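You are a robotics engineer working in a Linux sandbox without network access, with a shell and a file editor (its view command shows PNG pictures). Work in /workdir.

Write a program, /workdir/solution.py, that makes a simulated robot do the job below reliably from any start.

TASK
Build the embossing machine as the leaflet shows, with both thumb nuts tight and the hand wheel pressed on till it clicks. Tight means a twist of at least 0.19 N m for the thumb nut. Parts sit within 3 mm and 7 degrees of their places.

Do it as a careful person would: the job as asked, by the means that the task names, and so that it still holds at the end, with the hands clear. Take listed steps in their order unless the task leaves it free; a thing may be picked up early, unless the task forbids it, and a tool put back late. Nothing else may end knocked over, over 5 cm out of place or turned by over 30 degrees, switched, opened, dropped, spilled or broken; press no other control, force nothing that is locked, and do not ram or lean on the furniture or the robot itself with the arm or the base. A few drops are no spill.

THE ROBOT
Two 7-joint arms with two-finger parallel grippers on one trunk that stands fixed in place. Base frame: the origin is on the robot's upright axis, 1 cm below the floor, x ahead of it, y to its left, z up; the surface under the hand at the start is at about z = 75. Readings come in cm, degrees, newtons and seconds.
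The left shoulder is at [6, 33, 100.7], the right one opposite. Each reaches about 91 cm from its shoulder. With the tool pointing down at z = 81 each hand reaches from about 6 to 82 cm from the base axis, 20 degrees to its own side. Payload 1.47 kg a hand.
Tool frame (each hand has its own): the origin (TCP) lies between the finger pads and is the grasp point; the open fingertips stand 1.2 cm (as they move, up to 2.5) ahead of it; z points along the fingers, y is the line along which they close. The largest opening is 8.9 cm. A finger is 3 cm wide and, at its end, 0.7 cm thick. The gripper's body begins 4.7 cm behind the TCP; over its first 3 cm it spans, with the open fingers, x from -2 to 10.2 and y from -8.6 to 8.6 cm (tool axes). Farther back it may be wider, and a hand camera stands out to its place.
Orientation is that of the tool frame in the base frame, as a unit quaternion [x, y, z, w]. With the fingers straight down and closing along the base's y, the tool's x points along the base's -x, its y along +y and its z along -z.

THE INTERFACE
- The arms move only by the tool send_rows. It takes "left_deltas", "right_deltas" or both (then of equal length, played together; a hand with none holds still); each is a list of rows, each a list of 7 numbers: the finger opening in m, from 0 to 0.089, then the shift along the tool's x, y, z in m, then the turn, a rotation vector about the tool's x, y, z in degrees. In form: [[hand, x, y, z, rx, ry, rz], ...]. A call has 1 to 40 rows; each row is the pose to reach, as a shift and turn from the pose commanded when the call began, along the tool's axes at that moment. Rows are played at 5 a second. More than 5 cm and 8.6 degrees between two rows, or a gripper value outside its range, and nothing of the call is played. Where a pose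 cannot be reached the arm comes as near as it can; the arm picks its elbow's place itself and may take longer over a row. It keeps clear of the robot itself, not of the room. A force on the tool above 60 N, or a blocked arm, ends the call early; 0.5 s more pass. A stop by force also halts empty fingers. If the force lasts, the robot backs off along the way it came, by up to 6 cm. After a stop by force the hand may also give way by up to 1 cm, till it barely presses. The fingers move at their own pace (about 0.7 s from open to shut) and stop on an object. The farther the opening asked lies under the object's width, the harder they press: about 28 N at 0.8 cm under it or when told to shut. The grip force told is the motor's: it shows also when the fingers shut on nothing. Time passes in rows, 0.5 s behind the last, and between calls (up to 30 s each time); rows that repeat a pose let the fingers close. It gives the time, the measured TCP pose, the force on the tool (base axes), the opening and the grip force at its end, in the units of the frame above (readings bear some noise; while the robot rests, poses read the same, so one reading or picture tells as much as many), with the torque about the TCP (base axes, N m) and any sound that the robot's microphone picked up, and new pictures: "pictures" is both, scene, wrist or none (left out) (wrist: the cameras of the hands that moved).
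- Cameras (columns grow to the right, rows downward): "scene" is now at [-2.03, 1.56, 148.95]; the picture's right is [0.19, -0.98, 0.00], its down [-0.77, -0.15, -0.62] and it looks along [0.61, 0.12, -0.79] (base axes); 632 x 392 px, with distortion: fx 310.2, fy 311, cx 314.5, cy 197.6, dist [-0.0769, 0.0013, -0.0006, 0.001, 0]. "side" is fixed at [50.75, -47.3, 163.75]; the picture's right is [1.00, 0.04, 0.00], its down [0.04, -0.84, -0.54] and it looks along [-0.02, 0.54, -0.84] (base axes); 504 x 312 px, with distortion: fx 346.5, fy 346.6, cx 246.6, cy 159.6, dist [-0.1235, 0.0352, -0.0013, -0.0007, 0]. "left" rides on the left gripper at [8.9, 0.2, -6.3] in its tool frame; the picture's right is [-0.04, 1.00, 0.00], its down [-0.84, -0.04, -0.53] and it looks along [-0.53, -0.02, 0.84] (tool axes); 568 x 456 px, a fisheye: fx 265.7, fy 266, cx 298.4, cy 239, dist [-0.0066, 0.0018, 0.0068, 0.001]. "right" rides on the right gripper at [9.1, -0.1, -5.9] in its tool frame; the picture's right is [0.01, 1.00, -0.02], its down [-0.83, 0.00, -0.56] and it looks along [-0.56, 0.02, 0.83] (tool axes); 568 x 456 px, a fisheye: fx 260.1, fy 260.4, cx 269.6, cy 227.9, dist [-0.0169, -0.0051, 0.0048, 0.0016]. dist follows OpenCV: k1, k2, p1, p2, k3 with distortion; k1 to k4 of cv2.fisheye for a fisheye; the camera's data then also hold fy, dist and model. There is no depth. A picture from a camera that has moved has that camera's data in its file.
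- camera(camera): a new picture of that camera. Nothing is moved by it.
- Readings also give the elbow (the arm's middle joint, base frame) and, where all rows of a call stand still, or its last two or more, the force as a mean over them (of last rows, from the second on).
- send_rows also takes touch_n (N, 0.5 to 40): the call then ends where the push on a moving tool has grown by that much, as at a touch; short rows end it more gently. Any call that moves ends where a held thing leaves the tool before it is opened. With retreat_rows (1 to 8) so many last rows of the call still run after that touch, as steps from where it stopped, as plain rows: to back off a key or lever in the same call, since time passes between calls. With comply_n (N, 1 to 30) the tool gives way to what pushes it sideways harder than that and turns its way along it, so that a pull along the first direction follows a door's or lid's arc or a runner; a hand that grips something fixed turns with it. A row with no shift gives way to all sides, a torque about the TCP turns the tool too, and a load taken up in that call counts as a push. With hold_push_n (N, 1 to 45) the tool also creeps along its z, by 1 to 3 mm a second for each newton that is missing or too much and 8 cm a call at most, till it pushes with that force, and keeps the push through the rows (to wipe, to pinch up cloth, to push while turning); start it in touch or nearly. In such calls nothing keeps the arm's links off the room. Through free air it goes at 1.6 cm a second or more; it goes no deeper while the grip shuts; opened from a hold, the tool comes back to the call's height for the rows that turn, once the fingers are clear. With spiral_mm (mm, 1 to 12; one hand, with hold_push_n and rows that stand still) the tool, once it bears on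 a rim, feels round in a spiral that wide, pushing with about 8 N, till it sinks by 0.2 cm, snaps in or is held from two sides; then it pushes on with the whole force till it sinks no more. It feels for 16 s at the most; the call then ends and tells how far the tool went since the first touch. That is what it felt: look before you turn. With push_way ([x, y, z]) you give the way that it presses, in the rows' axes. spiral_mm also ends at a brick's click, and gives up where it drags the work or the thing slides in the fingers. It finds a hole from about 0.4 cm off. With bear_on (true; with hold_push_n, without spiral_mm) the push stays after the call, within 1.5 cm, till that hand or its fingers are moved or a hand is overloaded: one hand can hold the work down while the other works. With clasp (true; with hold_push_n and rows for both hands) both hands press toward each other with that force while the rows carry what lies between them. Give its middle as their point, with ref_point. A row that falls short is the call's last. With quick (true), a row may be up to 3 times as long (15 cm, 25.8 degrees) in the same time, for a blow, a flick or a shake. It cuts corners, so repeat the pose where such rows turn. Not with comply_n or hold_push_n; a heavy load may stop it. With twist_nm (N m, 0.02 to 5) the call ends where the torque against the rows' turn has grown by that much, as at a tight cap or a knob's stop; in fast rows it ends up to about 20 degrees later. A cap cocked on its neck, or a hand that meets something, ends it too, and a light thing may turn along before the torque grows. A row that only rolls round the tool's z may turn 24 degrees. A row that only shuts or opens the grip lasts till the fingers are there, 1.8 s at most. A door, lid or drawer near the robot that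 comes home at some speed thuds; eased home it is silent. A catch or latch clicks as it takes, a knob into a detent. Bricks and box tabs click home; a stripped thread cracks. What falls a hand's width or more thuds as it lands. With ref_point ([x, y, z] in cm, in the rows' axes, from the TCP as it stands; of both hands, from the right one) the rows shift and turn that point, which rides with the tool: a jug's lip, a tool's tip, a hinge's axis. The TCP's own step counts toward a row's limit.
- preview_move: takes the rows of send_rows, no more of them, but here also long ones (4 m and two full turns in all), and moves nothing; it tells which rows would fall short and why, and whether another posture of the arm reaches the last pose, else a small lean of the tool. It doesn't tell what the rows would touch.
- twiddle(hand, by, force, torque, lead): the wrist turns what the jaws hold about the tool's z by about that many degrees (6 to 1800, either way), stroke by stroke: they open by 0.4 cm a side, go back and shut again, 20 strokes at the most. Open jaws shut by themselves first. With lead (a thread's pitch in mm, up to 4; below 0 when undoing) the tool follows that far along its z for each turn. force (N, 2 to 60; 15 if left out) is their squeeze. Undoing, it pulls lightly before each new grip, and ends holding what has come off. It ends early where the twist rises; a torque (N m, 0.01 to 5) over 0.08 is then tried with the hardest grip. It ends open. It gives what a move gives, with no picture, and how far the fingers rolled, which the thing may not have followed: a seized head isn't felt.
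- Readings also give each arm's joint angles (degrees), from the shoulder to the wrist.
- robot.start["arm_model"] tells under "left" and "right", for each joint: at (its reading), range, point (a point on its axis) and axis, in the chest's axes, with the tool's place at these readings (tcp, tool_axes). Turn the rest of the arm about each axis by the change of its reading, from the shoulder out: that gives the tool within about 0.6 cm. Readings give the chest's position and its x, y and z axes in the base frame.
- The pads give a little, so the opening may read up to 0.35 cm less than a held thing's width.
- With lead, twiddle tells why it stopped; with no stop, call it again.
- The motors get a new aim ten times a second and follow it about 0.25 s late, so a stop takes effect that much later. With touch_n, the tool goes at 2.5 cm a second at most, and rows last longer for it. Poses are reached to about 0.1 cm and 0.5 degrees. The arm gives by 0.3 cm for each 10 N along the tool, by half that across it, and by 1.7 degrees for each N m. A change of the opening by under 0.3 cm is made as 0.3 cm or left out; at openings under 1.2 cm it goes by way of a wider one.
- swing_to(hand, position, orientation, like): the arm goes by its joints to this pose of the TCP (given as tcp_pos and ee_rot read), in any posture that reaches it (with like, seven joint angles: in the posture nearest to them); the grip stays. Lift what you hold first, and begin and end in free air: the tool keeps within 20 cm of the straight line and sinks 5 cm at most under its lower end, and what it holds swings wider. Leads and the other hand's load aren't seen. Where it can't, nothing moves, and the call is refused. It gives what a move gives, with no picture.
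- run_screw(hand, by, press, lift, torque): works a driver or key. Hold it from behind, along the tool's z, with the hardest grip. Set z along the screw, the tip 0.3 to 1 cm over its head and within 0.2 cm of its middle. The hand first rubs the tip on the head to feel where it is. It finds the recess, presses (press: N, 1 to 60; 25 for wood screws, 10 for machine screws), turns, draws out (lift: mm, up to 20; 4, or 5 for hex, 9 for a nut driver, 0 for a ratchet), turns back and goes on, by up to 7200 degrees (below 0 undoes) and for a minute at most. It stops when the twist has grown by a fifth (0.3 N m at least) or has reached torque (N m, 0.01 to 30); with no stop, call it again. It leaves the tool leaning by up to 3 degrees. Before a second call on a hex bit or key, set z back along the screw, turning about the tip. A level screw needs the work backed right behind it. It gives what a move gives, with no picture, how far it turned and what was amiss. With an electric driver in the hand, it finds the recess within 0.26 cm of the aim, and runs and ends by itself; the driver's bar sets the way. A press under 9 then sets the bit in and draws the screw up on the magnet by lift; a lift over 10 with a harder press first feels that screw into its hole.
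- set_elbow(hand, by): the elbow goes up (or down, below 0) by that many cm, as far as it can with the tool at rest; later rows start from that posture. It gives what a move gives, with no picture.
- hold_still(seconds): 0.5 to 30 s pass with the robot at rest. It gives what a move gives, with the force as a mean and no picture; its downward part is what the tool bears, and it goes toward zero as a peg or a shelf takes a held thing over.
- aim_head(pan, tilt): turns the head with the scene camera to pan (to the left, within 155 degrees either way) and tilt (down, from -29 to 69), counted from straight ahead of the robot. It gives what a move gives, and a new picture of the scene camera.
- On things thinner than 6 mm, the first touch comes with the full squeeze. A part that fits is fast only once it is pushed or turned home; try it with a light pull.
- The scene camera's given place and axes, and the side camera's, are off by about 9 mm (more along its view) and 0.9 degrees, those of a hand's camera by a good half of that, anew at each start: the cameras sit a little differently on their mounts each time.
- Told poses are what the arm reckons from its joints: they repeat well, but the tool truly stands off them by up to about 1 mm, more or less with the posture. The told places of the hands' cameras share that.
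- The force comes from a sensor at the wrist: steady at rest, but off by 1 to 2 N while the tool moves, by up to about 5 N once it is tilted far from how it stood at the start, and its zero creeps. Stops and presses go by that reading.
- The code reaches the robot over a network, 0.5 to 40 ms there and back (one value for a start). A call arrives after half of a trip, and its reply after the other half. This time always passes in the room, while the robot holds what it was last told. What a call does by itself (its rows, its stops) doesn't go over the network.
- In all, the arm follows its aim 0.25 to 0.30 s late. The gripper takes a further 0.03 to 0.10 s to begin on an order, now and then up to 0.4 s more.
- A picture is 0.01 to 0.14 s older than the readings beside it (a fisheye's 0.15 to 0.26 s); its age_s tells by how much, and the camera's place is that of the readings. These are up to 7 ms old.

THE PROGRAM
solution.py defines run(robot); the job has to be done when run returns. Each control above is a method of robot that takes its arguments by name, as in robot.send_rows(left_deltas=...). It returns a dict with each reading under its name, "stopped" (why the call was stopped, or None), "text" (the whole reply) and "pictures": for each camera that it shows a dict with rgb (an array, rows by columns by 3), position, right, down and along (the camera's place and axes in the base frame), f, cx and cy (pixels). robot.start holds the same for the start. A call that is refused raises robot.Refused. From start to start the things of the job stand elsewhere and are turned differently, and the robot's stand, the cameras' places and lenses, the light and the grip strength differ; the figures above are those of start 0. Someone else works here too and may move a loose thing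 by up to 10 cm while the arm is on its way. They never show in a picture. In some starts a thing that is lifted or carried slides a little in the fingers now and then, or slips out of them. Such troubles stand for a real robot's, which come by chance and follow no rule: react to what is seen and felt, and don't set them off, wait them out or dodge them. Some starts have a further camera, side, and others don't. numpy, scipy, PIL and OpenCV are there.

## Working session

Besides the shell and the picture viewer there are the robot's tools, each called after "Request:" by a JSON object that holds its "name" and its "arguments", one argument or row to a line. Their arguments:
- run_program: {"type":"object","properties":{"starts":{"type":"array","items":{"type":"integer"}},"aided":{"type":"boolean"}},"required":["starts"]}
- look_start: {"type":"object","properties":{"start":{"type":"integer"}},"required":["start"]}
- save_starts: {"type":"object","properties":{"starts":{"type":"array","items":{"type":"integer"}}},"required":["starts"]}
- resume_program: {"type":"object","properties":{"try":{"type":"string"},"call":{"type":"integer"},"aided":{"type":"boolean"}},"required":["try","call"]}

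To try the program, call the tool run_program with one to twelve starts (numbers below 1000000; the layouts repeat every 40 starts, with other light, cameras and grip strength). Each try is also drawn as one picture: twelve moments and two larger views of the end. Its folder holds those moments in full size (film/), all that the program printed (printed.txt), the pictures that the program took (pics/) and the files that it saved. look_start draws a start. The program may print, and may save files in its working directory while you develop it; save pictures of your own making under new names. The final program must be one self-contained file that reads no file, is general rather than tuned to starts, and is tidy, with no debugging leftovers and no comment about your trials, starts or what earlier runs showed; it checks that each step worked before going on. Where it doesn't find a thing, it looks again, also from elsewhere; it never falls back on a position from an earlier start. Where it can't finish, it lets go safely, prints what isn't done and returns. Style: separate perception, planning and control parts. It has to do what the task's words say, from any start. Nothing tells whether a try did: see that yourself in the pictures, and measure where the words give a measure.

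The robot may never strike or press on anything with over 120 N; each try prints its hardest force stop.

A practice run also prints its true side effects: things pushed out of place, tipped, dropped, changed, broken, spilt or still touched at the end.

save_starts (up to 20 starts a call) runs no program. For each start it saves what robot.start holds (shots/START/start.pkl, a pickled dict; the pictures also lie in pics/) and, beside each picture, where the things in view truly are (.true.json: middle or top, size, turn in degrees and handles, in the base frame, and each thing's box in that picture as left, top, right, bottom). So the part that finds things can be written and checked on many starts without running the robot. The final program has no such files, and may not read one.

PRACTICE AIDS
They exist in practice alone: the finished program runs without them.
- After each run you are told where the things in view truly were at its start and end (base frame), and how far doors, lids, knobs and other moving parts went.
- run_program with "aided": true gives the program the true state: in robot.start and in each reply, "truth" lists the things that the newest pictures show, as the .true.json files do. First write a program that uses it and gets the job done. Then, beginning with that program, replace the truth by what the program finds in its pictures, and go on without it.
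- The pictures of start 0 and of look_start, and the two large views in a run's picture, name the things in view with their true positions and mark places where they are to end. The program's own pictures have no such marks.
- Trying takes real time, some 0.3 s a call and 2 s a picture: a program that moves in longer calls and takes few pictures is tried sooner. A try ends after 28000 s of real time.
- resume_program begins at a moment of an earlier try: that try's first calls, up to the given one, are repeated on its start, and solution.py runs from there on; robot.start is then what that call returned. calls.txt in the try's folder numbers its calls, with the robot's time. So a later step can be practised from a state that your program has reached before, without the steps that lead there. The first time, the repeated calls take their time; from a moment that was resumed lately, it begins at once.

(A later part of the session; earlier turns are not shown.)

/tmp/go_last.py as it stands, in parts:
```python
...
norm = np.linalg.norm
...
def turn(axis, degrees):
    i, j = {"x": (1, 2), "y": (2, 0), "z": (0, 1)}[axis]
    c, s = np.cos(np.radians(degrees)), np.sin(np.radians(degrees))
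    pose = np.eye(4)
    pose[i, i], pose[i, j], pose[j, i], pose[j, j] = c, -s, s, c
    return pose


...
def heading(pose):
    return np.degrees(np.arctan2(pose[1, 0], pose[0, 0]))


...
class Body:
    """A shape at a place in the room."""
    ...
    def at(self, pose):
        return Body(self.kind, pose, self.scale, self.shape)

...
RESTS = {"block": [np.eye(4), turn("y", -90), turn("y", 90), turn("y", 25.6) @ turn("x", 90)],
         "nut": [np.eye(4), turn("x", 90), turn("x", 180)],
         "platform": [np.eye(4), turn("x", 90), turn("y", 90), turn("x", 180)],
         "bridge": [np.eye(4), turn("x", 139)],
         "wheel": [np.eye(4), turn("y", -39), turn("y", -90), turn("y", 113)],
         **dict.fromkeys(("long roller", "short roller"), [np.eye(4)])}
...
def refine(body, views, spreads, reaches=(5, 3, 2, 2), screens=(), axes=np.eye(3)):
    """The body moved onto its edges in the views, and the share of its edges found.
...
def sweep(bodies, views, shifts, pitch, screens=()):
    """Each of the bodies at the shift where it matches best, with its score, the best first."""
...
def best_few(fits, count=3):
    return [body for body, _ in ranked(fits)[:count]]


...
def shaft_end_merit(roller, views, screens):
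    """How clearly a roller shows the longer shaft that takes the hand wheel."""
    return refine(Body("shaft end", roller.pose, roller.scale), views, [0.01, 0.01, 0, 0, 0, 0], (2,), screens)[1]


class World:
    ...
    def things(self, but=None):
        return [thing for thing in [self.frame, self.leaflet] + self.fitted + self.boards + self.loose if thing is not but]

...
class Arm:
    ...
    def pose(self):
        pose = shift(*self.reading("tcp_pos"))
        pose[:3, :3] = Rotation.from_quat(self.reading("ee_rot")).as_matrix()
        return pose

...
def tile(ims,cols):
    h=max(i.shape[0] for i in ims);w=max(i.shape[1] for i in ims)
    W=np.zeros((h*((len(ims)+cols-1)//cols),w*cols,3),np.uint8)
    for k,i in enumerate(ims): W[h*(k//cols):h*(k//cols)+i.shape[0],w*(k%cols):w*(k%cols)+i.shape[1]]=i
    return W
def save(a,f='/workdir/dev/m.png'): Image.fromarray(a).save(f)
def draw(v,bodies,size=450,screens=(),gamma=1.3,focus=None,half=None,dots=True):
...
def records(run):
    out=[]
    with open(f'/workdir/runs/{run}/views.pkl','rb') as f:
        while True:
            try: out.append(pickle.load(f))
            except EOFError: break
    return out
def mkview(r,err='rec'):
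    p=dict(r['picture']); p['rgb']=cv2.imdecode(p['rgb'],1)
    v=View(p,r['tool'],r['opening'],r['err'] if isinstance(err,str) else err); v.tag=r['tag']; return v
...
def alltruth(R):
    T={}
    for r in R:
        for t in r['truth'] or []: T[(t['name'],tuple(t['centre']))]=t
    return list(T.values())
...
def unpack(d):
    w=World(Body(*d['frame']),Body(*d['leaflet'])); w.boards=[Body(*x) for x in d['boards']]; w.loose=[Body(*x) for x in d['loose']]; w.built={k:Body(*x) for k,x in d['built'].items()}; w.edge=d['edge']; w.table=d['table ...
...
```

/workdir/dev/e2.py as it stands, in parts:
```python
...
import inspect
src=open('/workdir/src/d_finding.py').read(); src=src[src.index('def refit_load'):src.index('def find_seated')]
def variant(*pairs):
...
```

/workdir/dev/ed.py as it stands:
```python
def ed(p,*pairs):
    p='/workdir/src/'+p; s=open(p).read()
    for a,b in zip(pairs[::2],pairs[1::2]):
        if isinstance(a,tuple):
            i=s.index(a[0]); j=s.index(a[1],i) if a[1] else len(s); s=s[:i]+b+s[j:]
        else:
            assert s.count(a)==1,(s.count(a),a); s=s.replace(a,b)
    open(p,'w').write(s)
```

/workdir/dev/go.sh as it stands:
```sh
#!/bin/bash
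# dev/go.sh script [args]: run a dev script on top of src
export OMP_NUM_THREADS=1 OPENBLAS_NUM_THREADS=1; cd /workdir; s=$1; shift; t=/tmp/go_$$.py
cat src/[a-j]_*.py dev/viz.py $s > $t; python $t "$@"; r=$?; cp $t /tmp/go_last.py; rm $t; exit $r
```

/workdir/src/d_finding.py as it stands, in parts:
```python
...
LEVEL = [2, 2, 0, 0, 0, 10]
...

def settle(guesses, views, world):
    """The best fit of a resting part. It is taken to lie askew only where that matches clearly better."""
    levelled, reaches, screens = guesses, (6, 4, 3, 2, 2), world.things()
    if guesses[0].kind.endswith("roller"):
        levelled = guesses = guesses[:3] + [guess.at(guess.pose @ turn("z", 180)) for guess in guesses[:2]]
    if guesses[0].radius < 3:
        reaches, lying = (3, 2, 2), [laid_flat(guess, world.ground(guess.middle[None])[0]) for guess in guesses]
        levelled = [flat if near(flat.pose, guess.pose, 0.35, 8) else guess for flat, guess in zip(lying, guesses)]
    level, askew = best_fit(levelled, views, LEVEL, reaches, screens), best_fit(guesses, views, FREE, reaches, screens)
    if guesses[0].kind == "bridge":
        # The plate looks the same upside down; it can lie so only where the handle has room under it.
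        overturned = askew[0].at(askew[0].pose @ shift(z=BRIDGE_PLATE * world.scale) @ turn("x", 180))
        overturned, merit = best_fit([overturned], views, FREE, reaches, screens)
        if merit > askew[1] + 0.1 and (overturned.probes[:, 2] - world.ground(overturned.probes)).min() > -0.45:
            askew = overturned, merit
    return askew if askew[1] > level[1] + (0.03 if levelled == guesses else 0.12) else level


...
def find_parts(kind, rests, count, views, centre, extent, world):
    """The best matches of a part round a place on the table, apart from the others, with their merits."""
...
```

```bash
cd /workdir && cat src/b_shapes.py src/c_vision.py
```

```text
# The kit's measures at scale 1. The scale itself is measured in the pictures.
DECK, UPRIGHT_IN, UPRIGHT_OUT, SLOT_FOOT, UPRIGHT_TOP, STUD_TOP = 1.62, 5.0, 5.8, 3.95, 10.0, 11.8
STUD, HANDLE = np.array([5.4, 1.7]), np.array([2.73, 0.62])
POCKET_Y = 5.4
NUT_FLAT = 45
BOARD = 0.6
JOURNAL, BLOCK_HEIGHT, BRIDGE_PLATE, NUT_HEIGHT, NUT_WIDTH = 1.0, 1.95, 0.55, 1.5, 2.5
LONG_SHAFT_END, SHORT_SHAFT_END, HUB_END = 8.2, 6.75, -2.25
BLOCK_SEAT, FLANGE_FACE, GEAR_FACE = 5.125, -0.175, 6.62
ROLLER_BOARD_KINDS = ("long roller", "short roller", "bridge")
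COLOURS = {"frame": "purple", "wheel": "purple", "block": "brass", "nut": "dark", "roller board": "dark",
           "fittings board": "dark", "bridge": "white", "platform": "white"}
# Marks of eight points that look dark, then eight that look lighter.
NUT_TOP_MARK = lathe("z", ((NUT_HEIGHT, 0.1), (NUT_HEIGHT, 0.65)), sides=8)
NUT_COLLAR_MARK = lathe("z", ((0, 0.1), (0, 0.52)), sides=8)
GEAR_MARK = lathe("x", ((-6.27, 1.1), (6.3, 0.25)), sides=8)
# The ways in which a part can lie on level ground, the upright one first.
RESTS = {"block": [np.eye(4), turn("y", -90), turn("y", 90), turn("y", 25.6) @ turn("x", 90)],
         "nut": [np.eye(4), turn("x", 90), turn("x", 180)],
         "platform": [np.eye(4), turn("x", 90), turn("y", 90), turn("x", 180)],
         "bridge": [np.eye(4), turn("x", 139)],
         "wheel": [np.eye(4), turn("y", -39), turn("y", -90), turn("y", 113)],
         **dict.fromkeys(("long roller", "short roller"), [np.eye(4)])}


def frame_solids():
    solids = [box((-7.15, 7.15), (-8.66, 8.66), (0.0, DECK))]
    prong = ((0.55, SLOT_FOOT), (2.6, SLOT_FOOT), (2.6, UPRIGHT_TOP), (0.75, UPRIGHT_TOP), (0.55, UPRIGHT_TOP - 0.42))
    for a in (-1, 1):
        upright, rim = (a * UPRIGHT_IN, a * UPRIGHT_OUT), (DECK, DECK + 0.55)
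        solids.append(box(upright, (-2.6, 2.6), (DECK, SLOT_FOOT)))
        solids.append(lathe("z", ((UPRIGHT_TOP, 0.3), (STUD_TOP - 0.2, 0.3), (STUD_TOP, 0.12)), a * STUD, 12))
        for b in (-1, 1):
            solids.append(np.array([(x, b * y, z) for x in upright for y, z in prong]))
            solids.append(box((b * 4.08, b * 4.38), a * POCKET_Y + np.array([-2.58, 2.58]), rim))
            solids.append(box((-4.38, 4.38), a * POCKET_Y + b * np.array([2.58, 2.88]), rim))
    return solids


def roller_solids(shaft_end):
    pieces = ((-4.39, 4.39, 1.3, 32), (-6.75, shaft_end, 0.5, 16), (-GEAR_FACE, -5.92, 1.5, 20), (6.04, 6.62, 0.7, 20))
    return [lathe("x", ((a, radius), (b, radius)), sides=sides) for a, b, radius, sides in pieces]


def wheel_solids():
    return [lathe("x", ((HUB_END, 1.0), (-0.5, 1.0))),
            lathe("x", ((-0.5, 2.4), (-0.3, 2.6), (0.5, 2.6), (0.7, 2.4)), sides=36),
            lathe("x", ((0.7, 0.47), (2.23, 0.47)), (0.0, -1.82), 12)]


def roller_board_solids():
    cradles = [box((x - 0.4, x + 0.4), (y + side * 1.2, y + side * 1.8), (BOARD, 2.2))
               for x in (-3.4, 3.4) for y in (-7.55, -0.9) for side in (-1, 1)]
    rails = [box((x - 0.4, x + 0.4), (4.1, 9.1), (BOARD, 1.4)) for x in (-3.0, 3.0)]
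    return [box((-9.0, 9.0), (-11.0, 11.0), (0.05, BOARD))] + cradles + rails


def fittings_board_solids():
    pegs = [lathe("z", ((BOARD, 0.24), (1.4, 0.24)), (x, -4.0), 12) for x in (2.5, 7.5)]
    return [box((-10.5, 10.5), (-11.0, 11.0), (0.05, BOARD)), box((-8.6, -7.85), (-4.5, -2.5), (BOARD, 5.2))] + pegs


@lru_cache(None)
def kit_shape(kind):
    if kind == "bridge":
        solids = [box((-6.6, 6.6), (-2.7, 2.7), (0, BRIDGE_PLATE)), box(*zip(-HANDLE, HANDLE), (BRIDGE_PLATE, 2.38))]
        return Shape(solids, 0.25, [(np.r_[a * STUD, BRIDGE_PLATE], 0.35) for a in (-1, 1)])
    if kind == "nut":
        collar, knob = lathe("z", ((0, 0.7), (0.4, 0.7))), lathe("z", ((0.4, 1.3), (NUT_HEIGHT, 1.3)))
        return Shape([collar, knob], 0.15, [(np.r_[0, 0, NUT_HEIGHT], 0.33), (np.zeros(3), 0.33, -1.0)])
    if kind == "shaft end":
        shape = Shape([lathe("x", ((SHORT_SHAFT_END, 0.5), (LONG_SHAFT_END, 0.5)), sides=16)], 0.1)
        shape.sharp[:] = False
        shape.watched = shape.points[:, 0] > SHORT_SHAFT_END + 0.3
        return shape
    solids, spacing = {
        "frame": (frame_solids(), 0.3),
        "long roller": (roller_solids(LONG_SHAFT_END), 0.25),
        "short roller": (roller_solids(SHORT_SHAFT_END), 0.25),
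        "block": ([box((-0.675, -0.18), (-0.89, 0.89), (0.05, 1.9)), box((-0.18, 0.675), (-0.48, 0.48), (0.05, 1.9))], 0.1),
        "platform": ([box((-3.99, 3.99), (-2.48, 2.48), (3.62, 3.97))]
                     + [box((a * 3.49, a * 3.99), (-2.48, 2.48), (0.05, 3.62)) for a in (-1, 1)], 0.25),
        "wheel": (wheel_solids(), 0.25),
        "roller board": (roller_board_solids(), 0.5),
        "fittings board": (fittings_board_solids(), 0.5),
        "leaflet": ([np.vstack([box((-21, 21), (-9.65, 4.2), (0,)), box((-21, 21), (3.6, 4.2), (26.4,))])], 1.0),
    }[kind]
    return Shape(solids, spacing)


def symmetries(kind, scale):
    """The turns after which a part looks the same."""
    if kind == "block":
        return [np.eye(4), shift(z=BLOCK_HEIGHT * scale) @ turn("x", 180)]
    if kind == "nut":
        return [turn("z", yaw) for yaw in range(0, 360, NUT_FLAT)]
    if kind.endswith("roller"):
        return [turn("x", roll) for roll in range(-30, 31, 15)]
    return [turn("x", roll) for roll in range(0, 360, 30)] if kind == "wheel" else [np.eye(4), turn("z", 180)]


def laid_flat(part, level):
    """The part as it comes to lie on that level, on the face that is nearest to being down."""
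    poses = [part.pose @ inv(same) for same in symmetries(part.kind, part.scale)]
    pose, up = max(((pose, pose[:3, :3] @ rest[2, :3]) for rest in RESTS[part.kind] for pose in poses), key=lambda way: round(way[1][2], 6))
    righting = unit(np.cross(up, (0, 0, 1))) * np.degrees(np.arccos(min(up[2], 1.0)))
    return part.at(set_on(part, np.r_[part.middle[:2], level], from_step(np.r_[0, 0, 0, righting]) @ pose))


def finger_tip(opening):
    """How far the fingertips stand ahead of the TCP; they swing on links 5.5 cm long."""
    return np.sqrt(5.5 ** 2 - (opening / 2 - 0.9) ** 2) - 3.0


@lru_cache(None)
def pads_shape(opening):
    """The outline of the fingers' ends."""
    tip, solids = finger_tip(opening), []
    for side in (-1, 1):
        inner, outer, rib = side * (opening / 2 + np.array([0.02, 0.7, 1.35]))
        solids.append(np.vstack([box((-1.45, 1.45), (inner,), (tip - 3.9, tip - 0.07)),
                                 box((-1.62, 1.62), (outer,), (tip - 3.9, tip - 0.18))]))
        solids.append(box((-0.87, 0.87), ((inner + outer) / 2, rib), (tip - 3.9, tip - 1.15)))
    shape = Shape(solids, 0.12)
    shape.sharp[:] = False
    shape.watched = shape.points[:, 2] > tip - 3.2
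    return shape


@lru_cache(None)
def hand_shape(opening, with_camera=True):
    """Fingers, links, housing, wrist, camera and bracket, in the tool's axes."""
    tip = finger_tip(opening)
    solids = [np.vstack([box((-2.2, 2.2), (-5.0, 5.0), (-4.7,)), box((-3.7, 3.7), (-4.4, 4.4), (-15.0,))]),
              lathe("z", ((-15.0, 4.5), (-30.0, 5.5)), sides=8)]
    if with_camera:
        solids.append(box((7.5, 11.0), (-1.7, 1.7), (-9.2, -4.5)))
        solids.append(np.vstack([box((8.6,), (-0.8, 0.8), (-9.2, -6.0)), box((2.0,), (-0.8, 0.8), (-12.9, -6.0))]))
    for side in (-1, 1):
        def outward(*offsets):
            return side * (opening / 2 + np.array(offsets))
        solids.append(box((-1.52, 1.52), outward(0.0, 0.75), (tip - 4.0, tip)))
        solids.append(box((-0.9, 0.9), outward(0.3, 1.38), (tip - 4.0, tip - 1.05)))
        solids.append(np.vstack([box((-1.55, 1.55), outward(0.45, 1.5), (tip - 3.8,)),
                                 box((-1.55, 1.55), (side * 1.4, side * 2.6), (-7.3,))]))
        solids.append(np.vstack([box((-0.8, 0.8), outward(0.6, 1.4), (tip - 3.8,)),
                                 box((-0.8, 0.8), outward(1.0, 4.6), (tip - 6.4, tip - 7.6))]))
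    return Shape(solids, 0.5)


# =====================================================================================================
# Perception: pictures, and the matching of shapes against them
# =====================================================================================================

class View:
    """One picture, with its lens and its camera's place."""

    def __init__(self, picture, tool=None, opening=None, mount_error=None):
        self.rgb = np.asarray(picture["rgb"], np.float32)
        self.focal = np.array([picture["f"], picture.get("fy", picture["f"])])
        self.centre = np.array([picture["cx"], picture["cy"]])
        self.fisheye = picture.get("model") == "fisheye"
        self.lens = np.asarray(picture.get("dist", np.zeros(5)), float)
        self.told = shift(*picture["position"])
        axes = np.array([picture["right"], picture["down"], picture["along"]], float).T
        self.told[:3, :3] = Rotation.from_matrix(axes).as_matrix()
        self.tool = tool
        self.riders = [] if tool is None else [Body("hand", tool, shape=hand_shape(round(opening, 1), False))]
        self.pads = None if tool is None else Body("pads", tool, shape=pads_shape(round(opening, 2)))
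        self.correct(np.eye(4) if mount_error is None else mount_error)
        self.smooth = cv2.GaussianBlur(self.rgb, (0, 0), 0.6)
        self.usable = self._usable_pixels()
        self._edge_maps = {}

    def correct(self, mount_error):
        self.mount_error, self.pose = mount_error, self.told @ mount_error
        self.eye = self.pose[:3, 3]

    def _usable_pixels(self):
        """All but the margin, and the black corners of a fisheye's picture."""
        usable = np.zeros(self.rgb.shape[:2], bool)
        usable[4:-4, 4:-4] = True
        if self.fisheye:
            rows, columns = np.indices(usable.shape)
            radius = np.hypot(columns - self.centre[0], rows - self.centre[1])
            usable &= radius < np.percentile(radius[self.smooth.max(2) > 30], 99.8) - 6
        return usable

    def _bend(self, angle):
        k1, k2, k3, k4 = self.lens[:4].tolist()
        square = angle * angle
        return angle * (1 + square * (k1 + square * (k2 + square * (k3 + square * k4))))

    def pixels_of_local(self, local):
        if self.fisheye:
            aside = np.hypot(local[..., 0], local[..., 1]) + 1e-12
            flat = local[..., :2] * (self._bend(np.arctan2(aside, local[..., 2])) / aside)[..., None]
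        else:
            x, y = np.moveaxis(local[..., :2] / np.maximum(local[..., 2:], 1e-3), -1, 0)
            k1, k2, p1, p2, k3 = self.lens
            r2 = np.minimum(x * x + y * y, 3.0)
            radial = 1 + r2 * (k1 + r2 * (k2 + r2 * k3))
            flat = np.stack([x * radial + 2 * p1 * x * y + p2 * (r2 + 2 * x * x),
                             y * radial + 2 * p2 * x * y + p1 * (r2 + 2 * y * y)], -1)
        return flat * self.focal + self.centre

    def pixels(self, points):
        return self.pixels_of_local((points - self.eye) @ self.pose[:3, :3])

    def rays(self, pixels):
        flat = (np.asarray(pixels, float) - self.centre) / self.focal
        if self.fisheye:
            bent = norm(flat, axis=-1, keepdims=True) + 1e-12
            angle = bent
            for _ in range(8):
                angle = angle + bent - self._bend(angle)
            local = np.concatenate([flat * np.sin(angle) / bent, np.cos(angle)], -1)
        else:
            flat = cv2.undistortPoints(flat.reshape(-1, 1, 2), np.eye(3), self.lens).reshape(flat.shape)
            local = unit(np.concatenate([flat, np.ones_like(flat[..., :1])], -1))
        return local @ self.pose[:3, :3].T

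    def cells(self, pixels):
        """Row and column indices of pixel places, held within the picture."""
        rows, columns = self.usable.shape
        return (np.clip(pixels[..., 1] + 0.5, 0, rows - 1).astype(int),
                np.clip(pixels[..., 0] + 0.5, 0, columns - 1).astype(int))

    def colours(self, pixels):
        grid = pixels.astype(np.float32).reshape(len(pixels), -1, 2)
        return cv2.remap(self.smooth, grid, None, cv2.INTER_CUBIC).reshape(pixels.shape[:-1] + (3,))

    def tint(self, pixels, colour):
        """How strongly the pixels have that colour, on a logarithmic scale."""
        red, green, blue = np.log(self.smooth[self.cells(pixels)] + 10).T
        return {"purple": 3 * (0.65 * blue + 0.35 * red - green), "brass": (red + green) / 2 - blue,
                "white": np.minimum(2.5 * blue - 1.5 * red, 4 * green - 3 * blue), "dark": -np.maximum(green, blue)}[colour]

    def screens(self, others=(), but=None):
        """The others, with the hand that carries the camera, and its load."""
        return list(others) + [rider for rider in self.riders if rider.kind != but]

    def shows(self, points, screens=()):
        """Whether points lie in the picture, and behind none of the screens."""
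        seen = self.usable[self.cells(self.pixels(points))]
        for screen in screens:
            toward = unit(points - self.eye)
            passing = norm(np.cross(toward, screen.middle - self.eye), axis=1) < screen.radius
            index = np.flatnonzero(seen & passing)
            if len(index):
                seen[index] = ~screen.blocks(points[index] - 0.15 * toward[index], self.eye)
        return seen

    def outline(self, body, screens=()):
        """Indices, pixels and pixel normals of the body's edge points that this view shows."""
        placement = body.placement
        index = body.shape.edges_seen(carry(inv(placement), self.eye))
        screens = screens if body.kind == "pads" else self.screens(screens, body.kind)
        index = index[self.shows(carry(placement, body.shape.points[index]), screens)]
        pixels = self.pixels(carry(placement, body.shape.points[index]))
        ahead = self.pixels(carry(placement, body.shape.points[index] + 0.01 * body.shape.tangents[index]))
        return index, pixels, unit(ahead - pixels)[:, ::-1] * (1, -1)

    def edge_maps(self, spread):
        """Edge strength, up to 100, for eight directions, spread over so many pixels; a crossing edge counts against."""
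        if spread not in self._edge_maps:
            soft = cv2.GaussianBlur(self.rgb, (0, 0), 1.0)
            dx, dy = (cv2.Sobel(soft, cv2.CV_32F, a, 1 - a, scale=0.125) for a in (1, 0))
            double = np.stack([(dx * dx - dy * dy).sum(2), 2 * (dx * dy).sum(2)], -1)
            energy = norm(double, axis=2)
            floor = (1.2 + 0.025 * soft.mean(2)) ** 2 + 0.7 * cv2.GaussianBlur(energy, (0, 0), 1.5)
            double *= (self.usable / (energy + floor))[..., None]
            maps = []
            for angle in np.arange(8) * np.pi / 4:
                strength = np.clip(1.5 * double @ np.float32([np.cos(angle), np.sin(angle)]), 0, 1) ** 2
                wide = cv2.dilate(cv2.blur(strength, (2, 2)), np.ones((2 * spread - 1,) * 2, np.uint8))
                maps.append(cv2.GaussianBlur(wide, (0, 0), 0.5 * spread))
            self._edge_maps[spread] = (100 * np.stack(maps) - 40 * np.roll(maps, 4, axis=0)).astype(np.int8)
        return self._edge_maps[spread]

    def nearest_edges(self, pixels, normals, reach):
        """For each pixel, how far along its normal a like-directed edge lies, and how clear that is (0 to 1)."""
        steps = np.arange(-reach - 1, reach + 1.01, 0.5)
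        along = normals[:, ::-1] * (1, -1)
        patch = self.colours(pixels[:, None, None] + steps[:, None, None] * normals[:, None, None]
                             + np.array([-1.5, 0, 1.5])[:, None] * along[:, None, None])
        profile = patch.mean(2)
        slope = norm(profile[:, 2:] - profile[:, :-2], axis=2)
        skew = norm(patch[:, 2:-2, 2] - patch[:, 2:-2, 0], axis=2) / 3
        before, peak, after = slope[:, :-2], slope[:, 1:-1], slope[:, 2:]
        floor = 1.5 + 0.02 * profile[:, 2:-2].mean(2)
        merit = np.sqrt(peak / floor) * np.exp(-0.9 * (steps[2:-2] / reach) ** 2)
        merit *= (peak >= before) & (peak > after) & (peak > floor) & (skew < 0.6 * peak)
        best = np.arange(len(pixels)), merit.argmax(1)
        fraction = 0.5 * (before - after)[best] / np.minimum((before - 2 * peak + after)[best], -1e-6)
        clearness = np.clip((peak / floor)[best] / 3, 0, 1) * (merit[best] > 0)
        return steps[2:-2][best[1]] + 0.5 * np.clip(fraction, -1, 1), clearness


def edge_equations(sightings, values, free, reach, screens):
    """For all edge points: how they move with the free parameters, how far off they lie, and how clear that is."""
    nudged = [sightings(values + 1e-3 * np.eye(len(values))[k]) for k in free]
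    slopes, misses, weights = [np.zeros((0, len(free)))], [[]], [[]]
    for n, (view, body) in enumerate(sightings(values)):
        index, pixels, normals = view.outline(body, screens)
        if len(index):
            miss, clearness = view.nearest_edges(pixels, normals, reach)
            moved = np.array([carry(other[n][1].placement, other[n][1].shape.points[index]) for other in nudged])
            slopes.append(((view.pixels(moved) - pixels) * normals).sum(2).T / 1e-3)
            misses.append(miss)
            weights.append(clearness)
    return np.vstack(slopes), np.concatenate(misses), np.concatenate(weights)


def fit_edges(sightings, spreads, reaches, screens=(), first_guess=0.0):
    """Finds the parameters under which modelled edges lie best on the edges in the pictures.

    sightings(parameters) lists (view, body). The parameters are expected within their spreads of zero.
    Returns them, with the share of the edge points that found their edge.
    """
    spreads = np.asarray(spreads, float)
    free = np.flatnonzero(spreads)
    values, support = np.zeros(len(spreads)) + first_guess, 0.0
    for reach in reaches:
        slopes, misses, weights = edge_equations(sightings, values, free, reach, screens)
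        stiffness, change = 2 / spreads[free] ** 2, np.zeros(len(free))
        for tolerance in np.maximum(0.6, reach * np.array([0.6, 0.4, 0.3, 0.2, 0.2])):
            trust = weights / (1 + ((misses - slopes @ change) / tolerance) ** 2) ** 2
            change = np.linalg.solve(slopes.T * trust @ slopes + np.diag(stiffness),
                                     slopes.T * trust @ misses - stiffness * values[free])
        values[free] += change
        support = weights[abs(misses - slopes @ change) < 1.0].sum() / max(len(misses), 20)
    return values, support


def refine(body, views, spreads, reaches=(5, 3, 2, 2), screens=(), axes=np.eye(3)):
    """The body moved onto its edges in the views, and the share of its edges found.

    The spreads tell how far it may shift along the axes and turn about them, round its middle.
    """
    pivot = shift(*body.middle)
    pivot[:3, :3] = axes
    local = inv(pivot) @ body.pose

    def moved(step):
        return body.at(pivot @ from_step(step) @ local)

    step, support = fit_edges(lambda step: list(itertools.product(views, [moved(step)])), spreads, reaches, screens)
    return moved(step), support


def contrast(body, views, screens=()):
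    """How clearly, up to 1, the body's colour ends at its outline."""
    if body.kind not in COLOURS:
        return 1.0
    steps = []
    for view in views:
        _, pixels, normals = view.outline(body, screens)
        if len(pixels):
            sides = [pixels + 2.2 * normals, pixels - 2.2 * normals]
            hits = [body.blocks(view.eye + 300 * view.rays(side), view.eye).astype(int) for side in sides]
            step = (hits[0] - hits[1]) * np.subtract(*(view.tint(side, COLOURS[body.kind]) for side in sides))
            steps += np.clip(step[hits[0] != hits[1]] / 0.25, -1, 1).tolist()
    return max(sum(steps), 0.0) / max(len(steps), 15)


def mark_shown(view, points, screens=()):
    """How clearly, up to 1, the view shows the first eight points darker than the others."""
    if not view.shows(points, view.screens(screens)).all():
        return np.nan
    tint = view.tint(view.pixels(points), "dark")
    return np.clip((tint[:8].mean() - np.sort(tint[8:])[-2]) / 0.2, 0, 1)


def nut_faces_shown(nut, views, screens):
    """For each view of a nut's face, how clearly it shows the hole: in the dark top, or in the brass collar below."""
    rim = carry(nut.placement, lathe("z", ((0.95, 1.1),), sides=8))
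    for view in views:
        facing = unit(view.eye - nut.middle) @ nut.pose[:3, 2]
        if abs(facing) > 0.4:
            points = carry(nut.placement, NUT_TOP_MARK if facing > 0 else NUT_COLLAR_MARK)
            brass = np.subtract(*(np.median(view.tint(view.pixels(ring), "brass")) for ring in (points[8:], rim))) > 0.45
            yield mark_shown(view, points, screens) * (brass == (facing < 0))


def likeness(body, views, screens):
    """How clearly, up to 1, the body shows its colour, a nut its hole, and a roller its dark gear."""
    marks = list(nut_faces_shown(body, views, screens)) if body.kind == "nut" else []
    if body.kind.endswith("roller"):
        marks = [mark_shown(view, carry(body.placement, GEAR_MARK)) for view in views]
    if marks:
        return np.mean([mark for mark in marks if mark >= 0] or [0.0])
    return np.sqrt(contrast(body, views, screens))


def match_scores(sightings, shifts, pitch, screens=()):
    """How well the edges of bodies match their views, for shifts that lie a pitch apart in the bodies' axes."""
    scores, count = np.zeros(len(shifts)), 0
    for view, body in sightings:
        index, _, normals = view.outline(body, screens)
        if len(index) < 8:
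            continue
        keep = np.unique(np.linspace(0, len(index) - 1, 70).astype(int))
        spread = int(np.clip(round(0.6 * pitch * view.focal[0] / norm(body.middle - view.eye)), 1, 6))
        directions = np.round(np.arctan2(normals[keep, 1], normals[keep, 0]) * 8 / np.pi).astype(int) % 8
        seen_from = inv(view.pose) @ body.pose
        local = carry(seen_from, body.scale * body.shape.points[index[keep]]).astype(np.float32)
        cells = view.cells(view.pixels_of_local(local + (shifts @ seen_from[:3, :3].T).astype(np.float32)[:, None]))
        scores += view.edge_maps(spread)[(directions, *cells)].sum(1) / 100
        count += len(keep)
    return scores / max(count, 30)


def sweep(bodies, views, shifts, pitch, screens=()):
    """Each of the bodies at the shift where it matches best, with its score, the best first."""
    found = []
    for body in bodies:
        scores = match_scores([(view, body) for view in views], shifts @ body.pose[:3, :3], pitch, screens)
        found.append((body.at(shift(*shifts[scores.argmax()]) @ body.pose), scores.max()))
    return ranked(found)


def ranked(fits):
    return sorted(fits, key=lambda fit: -fit[1])


def best_few(fits, count=3):
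    return [body for body, _ in ranked(fits)[:count]]


def grid(extent, pitch, heights=(0.0,)):
    line = pitch * np.arange(-round(extent / pitch), round(extent / pitch) + 1)
    return box(line, line, heights)
```

```bash
cd /workdir && cat dev/viz.py dev/ov.py dev/brd.py; grep -n "found\|board" runs/049_start93/log.txt | head -20 | cut -c1-250
```

```text
import json,glob,pickle,time,sys
from PIL import Image
np.set_printoptions(precision=3,suppress=True,linewidth=170)
def loadpic(f):
    p=json.load(open(f[:-4]+'.json')); p['rgb']=np.array(Image.open(f).convert('RGB')); return p
def tile(ims,cols):
    h=max(i.shape[0] for i in ims);w=max(i.shape[1] for i in ims)
    W=np.zeros((h*((len(ims)+cols-1)//cols),w*cols,3),np.uint8)
    for k,i in enumerate(ims): W[h*(k//cols):h*(k//cols)+i.shape[0],w*(k%cols):w*(k%cols)+i.shape[1]]=i
    return W
def save(a,f='/workdir/dev/m.png'): Image.fromarray(a).save(f)
def draw(v,bodies,size=450,screens=(),gamma=1.3,focus=None,half=None,dots=True):
    outs=[v.outline(b,screens)[1] for b in bodies]
    if isinstance(focus,str): c=np.array(v.rgb.shape[1::-1])/2; h=c[0]
    elif focus is not None: c=v.pixels(np.asarray(focus,float)); h=half
    else:
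        P=outs[0] if len(outs[0]) else np.array([[0,0],[568,456.]]); c=(P.min(0)+P.max(0))/2; h=half or np.ptp(P,axis=0).max()/2+10
    k=size/(2*h); sg=-1 if v.fisheye else 1
    M=np.array([[sg*k,0,size/2-sg*k*c[0]],[0,sg*k,size/2-sg*k*c[1]]])
    im=cv2.warpAffine((255*(v.rgb/255)**(1/gamma)).astype(np.uint8),M,(size,size),flags=cv2.INTER_CUBIC)
    for n,P in enumerate(outs if dots else []):
        for p in P@M[:,:2].T+M[:,2]:
            if k>1.5: cv2.circle(im,(int(p[0]*16),int(p[1]*16)),14,[(0,255,0),(255,0,0),(0,255,255),(255,255,0)][n%4],-1,cv2.LINE_AA,4)
            elif 0<=p[0]<size-1 and 0<=p[1]<size-1: im[int(p[1]+.5),int(p[0]+.5)]=[(0,255,0),(255,0,0),(0,255,255),(255,255,0)][n%4]
    return im
def truth(s):
    th={}
    for f in glob.glob(f'/workdir/shots/{s}/pics/*.true.json'):
        for t in json.load(open(f))['things']: th[(t['name'],tuple(t['centre']))]=t
    return list(th.values())

def records(run):
    out=[]
    with open(f'/workdir/runs/{run}/views.pkl','rb') as f:
        while True:
            try: out.append(pickle.load(f))
            except EOFError: break
    return out
def mkview(r,err='rec'):
    p=dict(r['picture']); p['rgb']=cv2.imdecode(p['rgb'],1)
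    v=View(p,r['tool'],r['opening'],r['err'] if isinstance(err,str) else err); v.tag=r['tag']; return v
def raw(r):
    im=cv2.imdecode(r['picture']['rgb'],1)
    return np.ascontiguousarray(im[::-1,::-1]) if r['tool'] is not None else im
def alltruth(R):
    T={}
    for r in R:
        for t in r['truth'] or []: T[(t['name'],tuple(t['centre']))]=t
    return list(T.values())
def named(T,n): return [t for t in T if t['name']==n]
SETS=[r.split('/')[-1] for r in sorted(glob.glob('/workdir/runs/01[01]_*'))]
def dataset(run):
    R=records(run); T=alltruth(R); have={t['name'] for t in T}; T+=[t for t in truth(int(run.split('start')[1])%40) if t['name'] not in have]
    E,F,s=pickle.load(open('/workdir/dev/cal5.pkl','rb'))[run]
    V=[mkview(r,None if r['tool'] is None else E[r['tag']=='right']) for r in R]
    return V,T,Body('frame',F,s)
def tbody(t,kind,s=1.): return Body(kind,shift(*t['centre'][:2],t['foot_top_z'][0])@turn('z',t['yaw']),s)
NM={'platform':'feed platform','bridge':'top bridge','wheel':'hand wheel','nut':'thumb nut','block':'bearing block','frame':'embosser frame'}
def pack(w):
    b=lambda x:(x.kind,x.pose,x.scale)
    return dict(frame=b(w.frame),leaflet=b(w.leaflet),boards=[b(x) for x in w.boards],loose=[b(x) for x in w.loose],built={k:b(x) for k,x in w.built.items()},edge=w.edge,table=w.table)
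def unpack(d):
    w=World(Body(*d['frame']),Body(*d['leaflet'])); w.boards=[Body(*x) for x in d['boards']]; w.loose=[Body(*x) for x in d['loose']]; w.built={k:Body(*x) for k,x in d['built'].items()}; w.edge=d['edge']; w.table=d['table']; return w
def reaches_of(n):
    s=pickle.load(open(f'/workdir/shots/{n%40}/start.pkl','rb')); chest=shift(*s['chest position']); chest[:3,:3]=np.array(s['chest axes']).T
    return {k:Reach(s['arm_model'][k],chest) for k in ('left','right')}
def topview(w,P,g=None,k=4):
    im=np.full((100*k//2+60,130*k,3),255,np.uint8); px=lambda p:(int((65-p[1])*k),int((98-p[0])*k))
    for b in w.things()+([w.frame.at(g)] if g is not None else []):
        for s in b.shape.solids:
            c=cv2.convexHull(np.array([px(p) for p in carry(b.placement,s)])); cv2.polylines(im,[c],True,(255,0,0) if g is not None and b.pose is g else (0,0,0),1)
    p,n=w.edge; t=np.array([-n[1],n[0],0]); cv2.line(im,px(p-70*t),px(p+70*t),(0,150,0),1)
    for r in P.reaches.values():
        for h,col in((3,(0,0,255)),(16,(0,200,255))):
            R=max(d for d in np.arange(50,80,.25) if r.slack(shift(r.shoulder[0]+d,r.shoulder[1],w.table+h)@TOOL_DOWN)>.8); cv2.circle(im,px(r.shoulder),int(R*k),col,1)
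    return im
note=lambda *a: print(">>",*a) if "-v" in sys.argv else None
# dev/go.sh dev/ov.py run idx [cols size]: logged views with the state known at the next view drawn in
R=records(sys.argv[1]); idx=eval(sys.argv[2]); cols=int(sys.argv[3]) if len(sys.argv)>3 else 3; size=int(sys.argv[4]) if len(sys.argv)>4 else 560; ims=[]
for i in idx:
    v=mkview(R[i]); st=R[i]['state']; bs=[]
    if st:
        w=unpack(st); bs=w.things()
        if v.tool is not None and st['arms'][v.tag]['load']: l=Body(*st['arms'][v.tag]['load']); bs=[l.at(v.tool@l.pose)]+bs
    im=np.ascontiguousarray(draw(v,bs,size,focus='all',dots=len(sys.argv)<6)[size//10:-size//10]); cv2.putText(im,str(i),(5,20),0,.7,(0,255,0),2); ims.append(im)
save(tile(ims,cols))
R=records(sys.argv[1]); last=None
for i,r in enumerate(R):
    for t in r['truth'] or []:
        if t['name']==sys.argv[2] and (last is None or norm(np.subtract(t['centre'],last))>.3): print(i,t['centre'],t['yaw']); last=t['centre']
32:>> boards 0.52
43:>> board 0.3
44:>> found platform [(0.75, 0, [64.0, -46.3, 77.4]), (0.75, 0, [63.3, -34.9, 77.4])]
45:>> found wheel [(0.65, 3, [54.3, -34.3, 78.6])]
46:>> found block [(0.67, 0, [48.1, -37.0, 76.3]), (0.64, 0, [46.6, -43.2, 76.3]), (0.59, 0, [48.5, -30.2, 76.3]), (0.52, 0, [58.7, -42.5, 76.3])]
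47:>> found nut [(0.9, 0, [53.7, -44.5, 76.1]), (0.87, 0, [48.0, -46.9, 76.1])]
61:>> board 0.31
62:>> found bridge [(0.83, 0, [76.9, 15.3, 77.4])]
63:>> found short roller [(0.53, 3, [68.0, 13.1, 77.4]), (0.33, 2, [62.0, 10.1, 77.4])]
883:>> found platform [(0.77, 0, [66.2, -33.8, 77.3])]
```

```bash
cd /workdir && cat > dev/rl.py <<'E'
R=records(sys.argv[1]); idx=eval(sys.argv[2])
w=unpack(R[idx[-1]+1]['state']); ro=[p for p in w.loose if p.kind.endswith('roller')]
V=[mkview(R[i]) for i in idx]
for t in alltruth(R[:15]):
    if 'roller' in t['name']: print(t['name'],t['centre'],t['yaw'],t.get('size'))
w.loose=[p for p in w.loose if p not in ro]
for p in ro: print(p.kind,p.middle,heading(p.pose),shaft_end_merit(p,V,w.things()))
c=np.mean([p.middle for p in ro],0)
save(tile([draw(v,ro,560,focus=c,half=130,dots=d) for d in (0,1) for v in V],3))
E
dev/go.sh dev/rl.py 049_start93 "[11,12,13]"
```

```text
long roller [61.7, 10.8, 77.4] -165.0 [3.0, 3.0, 15.3]
short roller [67.9, 13.2, 77.4] -165.0 [3.0, 3.0, 13.7]
roller board [68.8, 13.2, 75.8] -75.0 [18.3, 22.4, 2.3]
long roller [68.204 12.418 77.447] -74.32947741231388 0.023168822484357015
short roller [61.983 10.115 77.443] -74.69918376341137 0.006227782943792511
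```

View /workdir/dev/m.png

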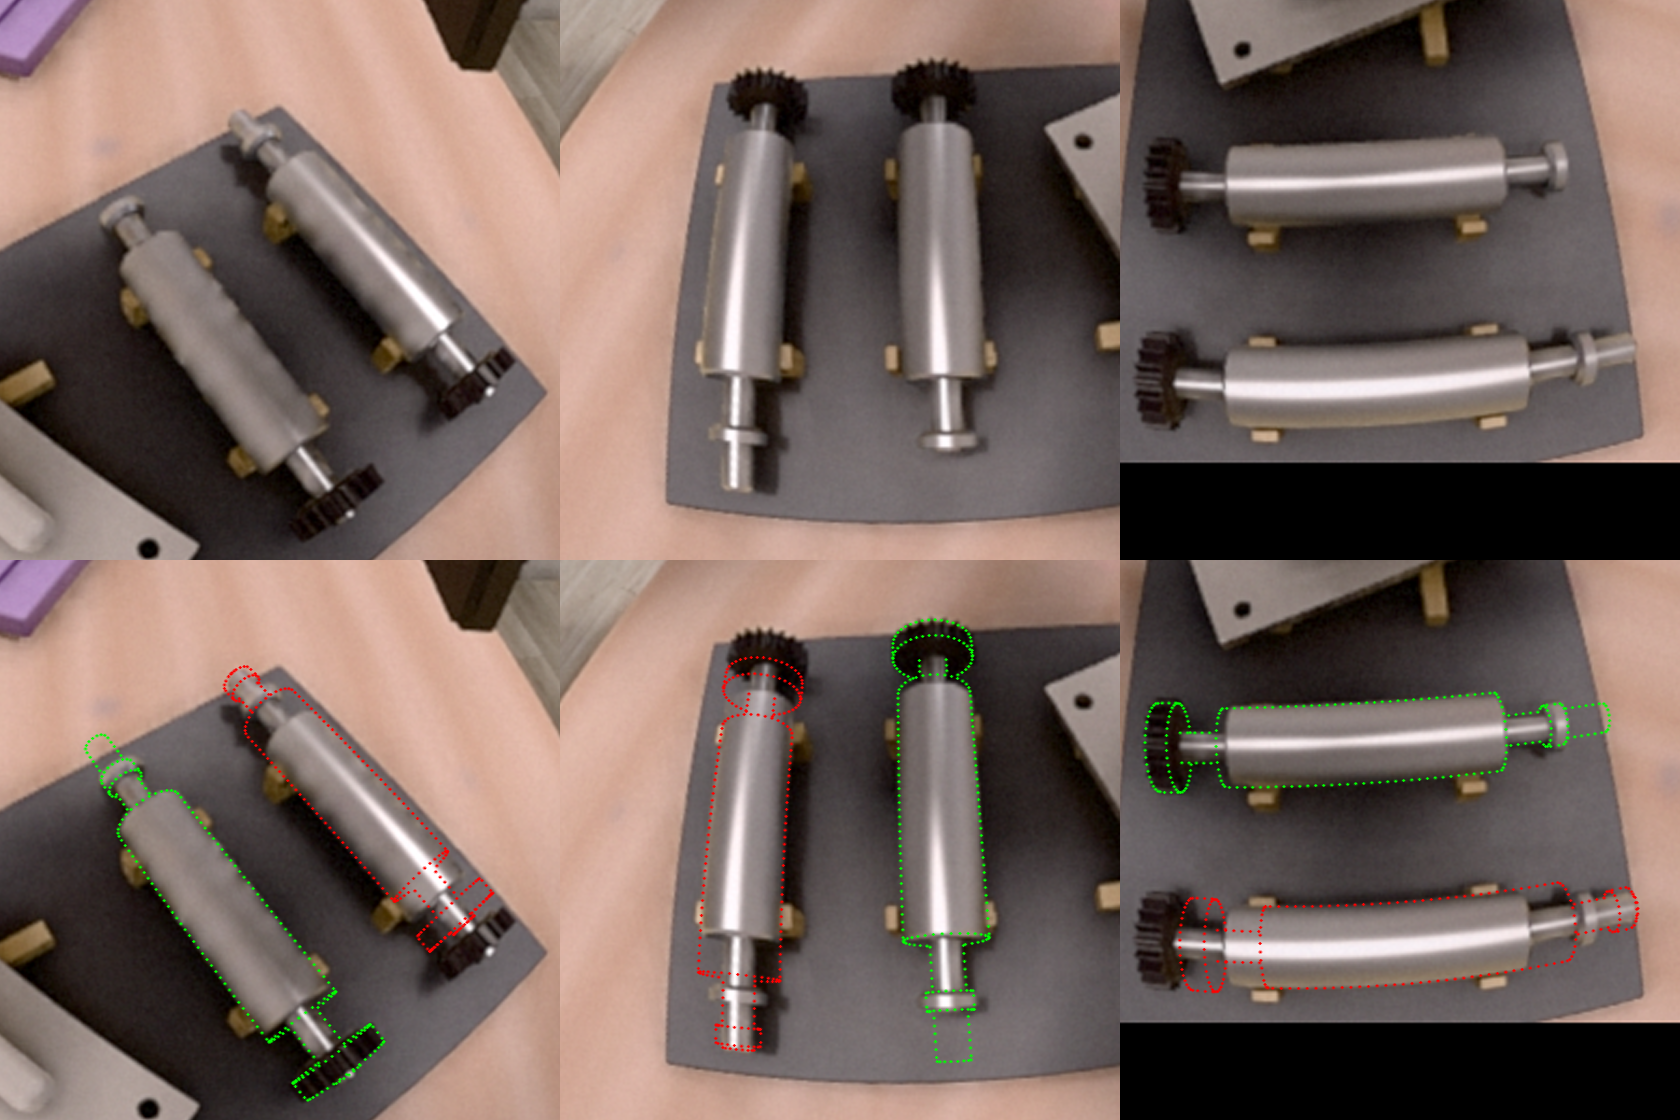

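```bash
cd /workdir && cat > /tmp/e.py <<'E'
from ed import ed
ed('d_finding.py','''        levelled = guesses = guesses[:3] + [guess.at(guess.pose @ turn("z", 180)) for guess in guesses[:2]]
''','''        # A roller's long edges match it turned end for end, or shifted along its axis, nearly as well.
        guesses = guesses[:3] + [guess.at(guess.pose @ turn("z", 180)) for guess in guesses[:2]]
        levelled = guesses = [slid_along(refine(guess, views, LEVEL, reaches[:3], screens)[0], views, screens) for guess in guesses]
''','''def settle(guesses''','''def slid_along(roller, views, screens):
    return best_few(sweep([roller], views, np.linspace(-2.4, 2.4, 33)[:, None] * roller.pose[:3, 0], 0.2, screens))[0]


def settle(guesses''')
E
PYTHONPATH=dev python /tmp/e.py
cat > dev/rl2.py <<'E'
for run in sys.argv[1:]:
    R=records(run); T=[t for t in alltruth(R[:15]) if t['name'].endswith('roller')]
    k=next((i for i,r in enumerate(R) if r['state'] and any(p[0].endswith('roller') for p in r['state']['loose'])),None)
    if k is None or not T: continue
    w=unpack(R[k]['state']); w.loose=[p for p in w.loose if not p.kind.endswith('roller')]
    V=[mkview(R[i]) for i in range(k-3,k)]
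    t0=time.time(); fits=find_parts('short roller',RESTS['short roller'],2,V,w.boards[0].pose[:3,3],9,w); out=[]
    for p,m in fits:
        t=min(T,key=lambda t:norm(t['centre']-p.middle)); q=Body(t['name'],p.pose,p.scale)
        out.append(f"{t['name'][:5]} m={m:.2f} end={shaft_end_merit(p,V,w.things()):.2f} err={norm(t['centre']-q.middle):.2f}")
    print(run,k,*sorted(out),round(time.time()-t0),sep=' | ',flush=True)
E
cat dev/go.sh; (dev/go.sh dev/rl2.py $(ls runs | grep -E '^(049|044|040)') > /tmp/a.txt &) ; sleep 2; dev/go.sh dev/rl2.py $(ls runs | grep -E '^(048|041|033)') > /tmp/b.txt; sleep 10; cat /tmp/a.txt /tmp/b.txt
```

```text
#!/bin/bash
# dev/go.sh script [args]: run a dev script on top of src
export OMP_NUM_THREADS=1 OPENBLAS_NUM_THREADS=1; cd /workdir; s=$1; shift; t=/tmp/go_$$.py
cat src/[a-j]_*.py dev/viz.py $s > $t; python $t "$@"; r=$?; cp $t /tmp/go_last.py; rm $t; exit $r
040_start100 | 14 | long  m=0.61 end=0.56 err=0.07 | short m=0.57 end=0.04 err=0.06 | 7
040_start119 | 14 | long  m=0.51 end=0.45 err=0.11 | short m=0.59 end=0.03 err=0.20 | 8
040_start41 | 14 | long  m=0.58 end=0.72 err=0.30 | short m=0.57 end=0.10 err=0.24 | 8
040_start50 | 14 | long  m=0.58 end=0.36 err=0.15 | short m=0.56 end=0.09 err=0.15 | 8
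040_start51 | 14 | long  m=0.44 end=0.38 err=0.07 | short m=0.50 end=0.01 err=0.13 | 9
040_start52 | 14 | long  m=0.49 end=0.31 err=0.12 | short m=0.50 end=0.00 err=0.16 | 9
040_start54 | 14 | long  m=0.54 end=0.41 err=0.58 | short m=0.53 end=0.10 err=0.39 | 8
040_start55 | 14 | long  m=0.56 end=0.31 err=0.14 | short m=0.50 end=0.06 err=0.11 | 7
040_start66 | 14 | long  m=0.61 end=0.42 err=0.10 | short m=0.60 end=0.11 err=0.21 | 7
040_start99 | 14 | long  m=0.53 end=0.34 err=0.08 | short m=0.37 end=0.00 err=0.80 | 7
044_start63 | 14 | long  m=0.59 end=0.44 err=0.06 | short m=0.62 end=0.05 err=0.18 | 8
044_start64 | 14 | long  m=0.57 end=0.48 err=0.12 | short m=0.60 end=0.01 err=0.27 | 7
044_start65 | 14 | long  m=0.49 end=0.42 err=0.18 | short m=0.49 end=0.00 err=0.06 | 7
044_start67 | 14 | long  m=0.50 end=0.52 err=0.11 | short m=0.58 end=0.18 err=0.17 | 8
044_start68 | 14 | long  m=0.57 end=0.44 err=0.23 | short m=0.58 end=0.00 err=0.19 | 8
044_start69 | 14 | long  m=0.55 end=0.44 err=0.21 | short m=0.66 end=0.06 err=0.20 | 8
044_start70 | 14 | long  m=0.63 end=0.46 err=0.04 | short m=0.66 end=0.11 err=0.17 | 8
044_start71 | 14 | long  m=0.56 end=0.46 err=0.03 | short m=0.57 end=0.10 err=0.20 | 9
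044_start72 | 14 | long  m=0.52 end=0.33 err=0.19 | short m=0.59 end=0.04 err=0.22 | 8
044_start73 | 14 | long  m=0.57 end=0.43 err=0.13 | short m=0.56 end=0.02 err=0.06 | 7
049_start125 | 14 | long  m=0.55 end=0.22 err=0.15 | short m=0.54 end=0.08 err=0.22 | 7
049_start86 | 14 | long  m=0.52 end=0.45 err=0.15 | short m=0.47 end=0.00 err=0.14 | 7
049_start87 | 14 | long  m=0.57 end=0.38 err=0.09 | short m=0.49 end=0.04 err=0.18 | 7
049_start88 | 14 | long  m=0.59 end=0.47 err=0.16 | short m=0.61 end=0.04 err=0.05 | 8
049_start89 | 14 | long  m=0.54 end=0.40 err=0.09 | short m=0.56 end=0.04 err=0.11 | 7
049_start90 | 16 | long  m=0.48 end=0.34 err=0.16 | short m=0.52 end=0.07 err=0.05 | 8
049_start91 | 14 | long  m=0.48 end=0.26 err=0.04 | short m=0.53 end=0.05 err=0.18 | 7
049_start93 | 14 | long  m=0.58 end=0.37 err=0.15 | short m=0.55 end=0.03 err=0.14 | 7
049_start95 | 14 | long  m=0.56 end=0.36 err=0.08 | short m=0.56 end=0.08 err=0.16 | 7
049_start96 | 14 | long  m=0.51 end=0.35 err=0.05 | short m=0.56 end=0.01 err=0.13 | 7
033_start45 | 14 | long  m=0.55 end=0.42 err=0.28 | short m=0.57 end=0.04 err=0.29 | 8
033_start46 | 14 | long  m=0.52 end=0.52 err=0.24 | short m=0.56 end=0.03 err=0.17 | 7
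033_start48 | 14 | long  m=0.59 end=0.38 err=0.05 | short m=0.61 end=0.05 err=0.11 | 8
033_start49 | 14 | long  m=0.53 end=0.26 err=0.14 | short m=0.49 end=0.03 err=0.16 | 8
033_start56 | 14 | long  m=0.58 end=0.27 err=0.17 | short m=0.59 end=0.03 err=0.18 | 8
033_start58 | 14 | long  m=0.53 end=0.46 err=0.07 | short m=0.57 end=0.10 err=0.15 | 8
033_start59 | 14 | long  m=0.58 end=0.43 err=0.10 | short m=0.58 end=0.02 err=0.18 | 8
033_start60 | 14 | long  m=0.52 end=0.39 err=0.07 | short m=0.59 end=0.10 err=0.14 | 7
033_start78 | 14 | long  m=0.55 end=0.47 err=0.06 | short m=0.58 end=0.03 err=0.28 | 7
033_start79 | 14 | long  m=0.53 end=0.36 err=0.13 | short m=0.59 end=0.05 err=0.18 | 7
041_start42 | 14 | long  m=0.54 end=0.47 err=0.13 | short m=0.59 end=0.02 err=0.11 | 8
041_start43 | 14 | long  m=0.55 end=0.53 err=0.14 | short m=0.56 end=0.04 err=0.21 | 8
041_start44 | 14 | long  m=0.54 end=0.43 err=0.16 | short m=0.56 end=0.02 err=0.08 | 7
041_start47 | 14 | long  m=0.56 end=0.48 err=0.17 | short m=0.56 end=0.07 err=0.17 | 7
041_start53 | 14 | long  m=0.56 end=0.37 err=0.10 | short m=0.61 end=0.03 err=0.17 | 7
041_start57 | 14 | long  m=0.41 end=0.31 err=0.08 | short m=0.49 end=0.06 err=0.14 | 8
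041_start61 | 14 | long  m=0.54 end=0.37 err=0.20 | short m=0.53 end=0.03 err=0.31 | 8
041_start62 | 14 | long  m=0.40 end=0.29 err=0.32 | short m=0.58 end=0.11 err=0.14 | 9
041_start92 | 14 | long  m=0.46 end=0.37 err=0.23 | short m=0.45 end=0.01 err=0.18 | 8
041_start94 | 14 | long  m=0.56 end=0.44 err=0.23 | short m=0.52 end=0.03 err=0.24 | 8
048_start74 | 14 | long  m=0.52 end=0.29 err=0.21 | short m=0.53 end=0.03 err=0.15 | 7
048_start75 | 14 | long  m=0.53 end=0.39 err=0.07 | short m=0.61 end=0.02 err=0.11 | 7
048_start76 | 14 | long  m=0.55 end=0.41 err=0.12 | short m=0.53 end=0.08 err=0.27 | 7
048_start77 | 14 | long  m=0.49 end=0.39 err=0.31 | short m=0.53 end=0.07 err=0.25 | 7
048_start80 | 14 | long  m=0.56 end=0.65 err=0.10 | short m=0.54 end=0.14 err=0.18 | 8
048_start81 | 19 | long  m=0.47 end=0.29 err=0.17 | short m=0.49 end=0.08 err=0.18 | 8
048_start82 | 14 | long  m=0.50 end=0.21 err=0.19 | short m=0.51 end=0.00 err=0.14 | 7
048_start83 | 14 | long  m=0.58 end=0.64 err=0.13 | short m=0.59 end=0.08 err=0.20 | 7
048_start84 | 14 | long  m=0.42 end=0.32 err=0.17 | short m=0.53 end=0.00 err=0.25 | 7
048_start85 | 14 | long  m=0.59 end=0.47 err=0.17 | short m=0.58 end=0.09 err=0.13 | 8
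```

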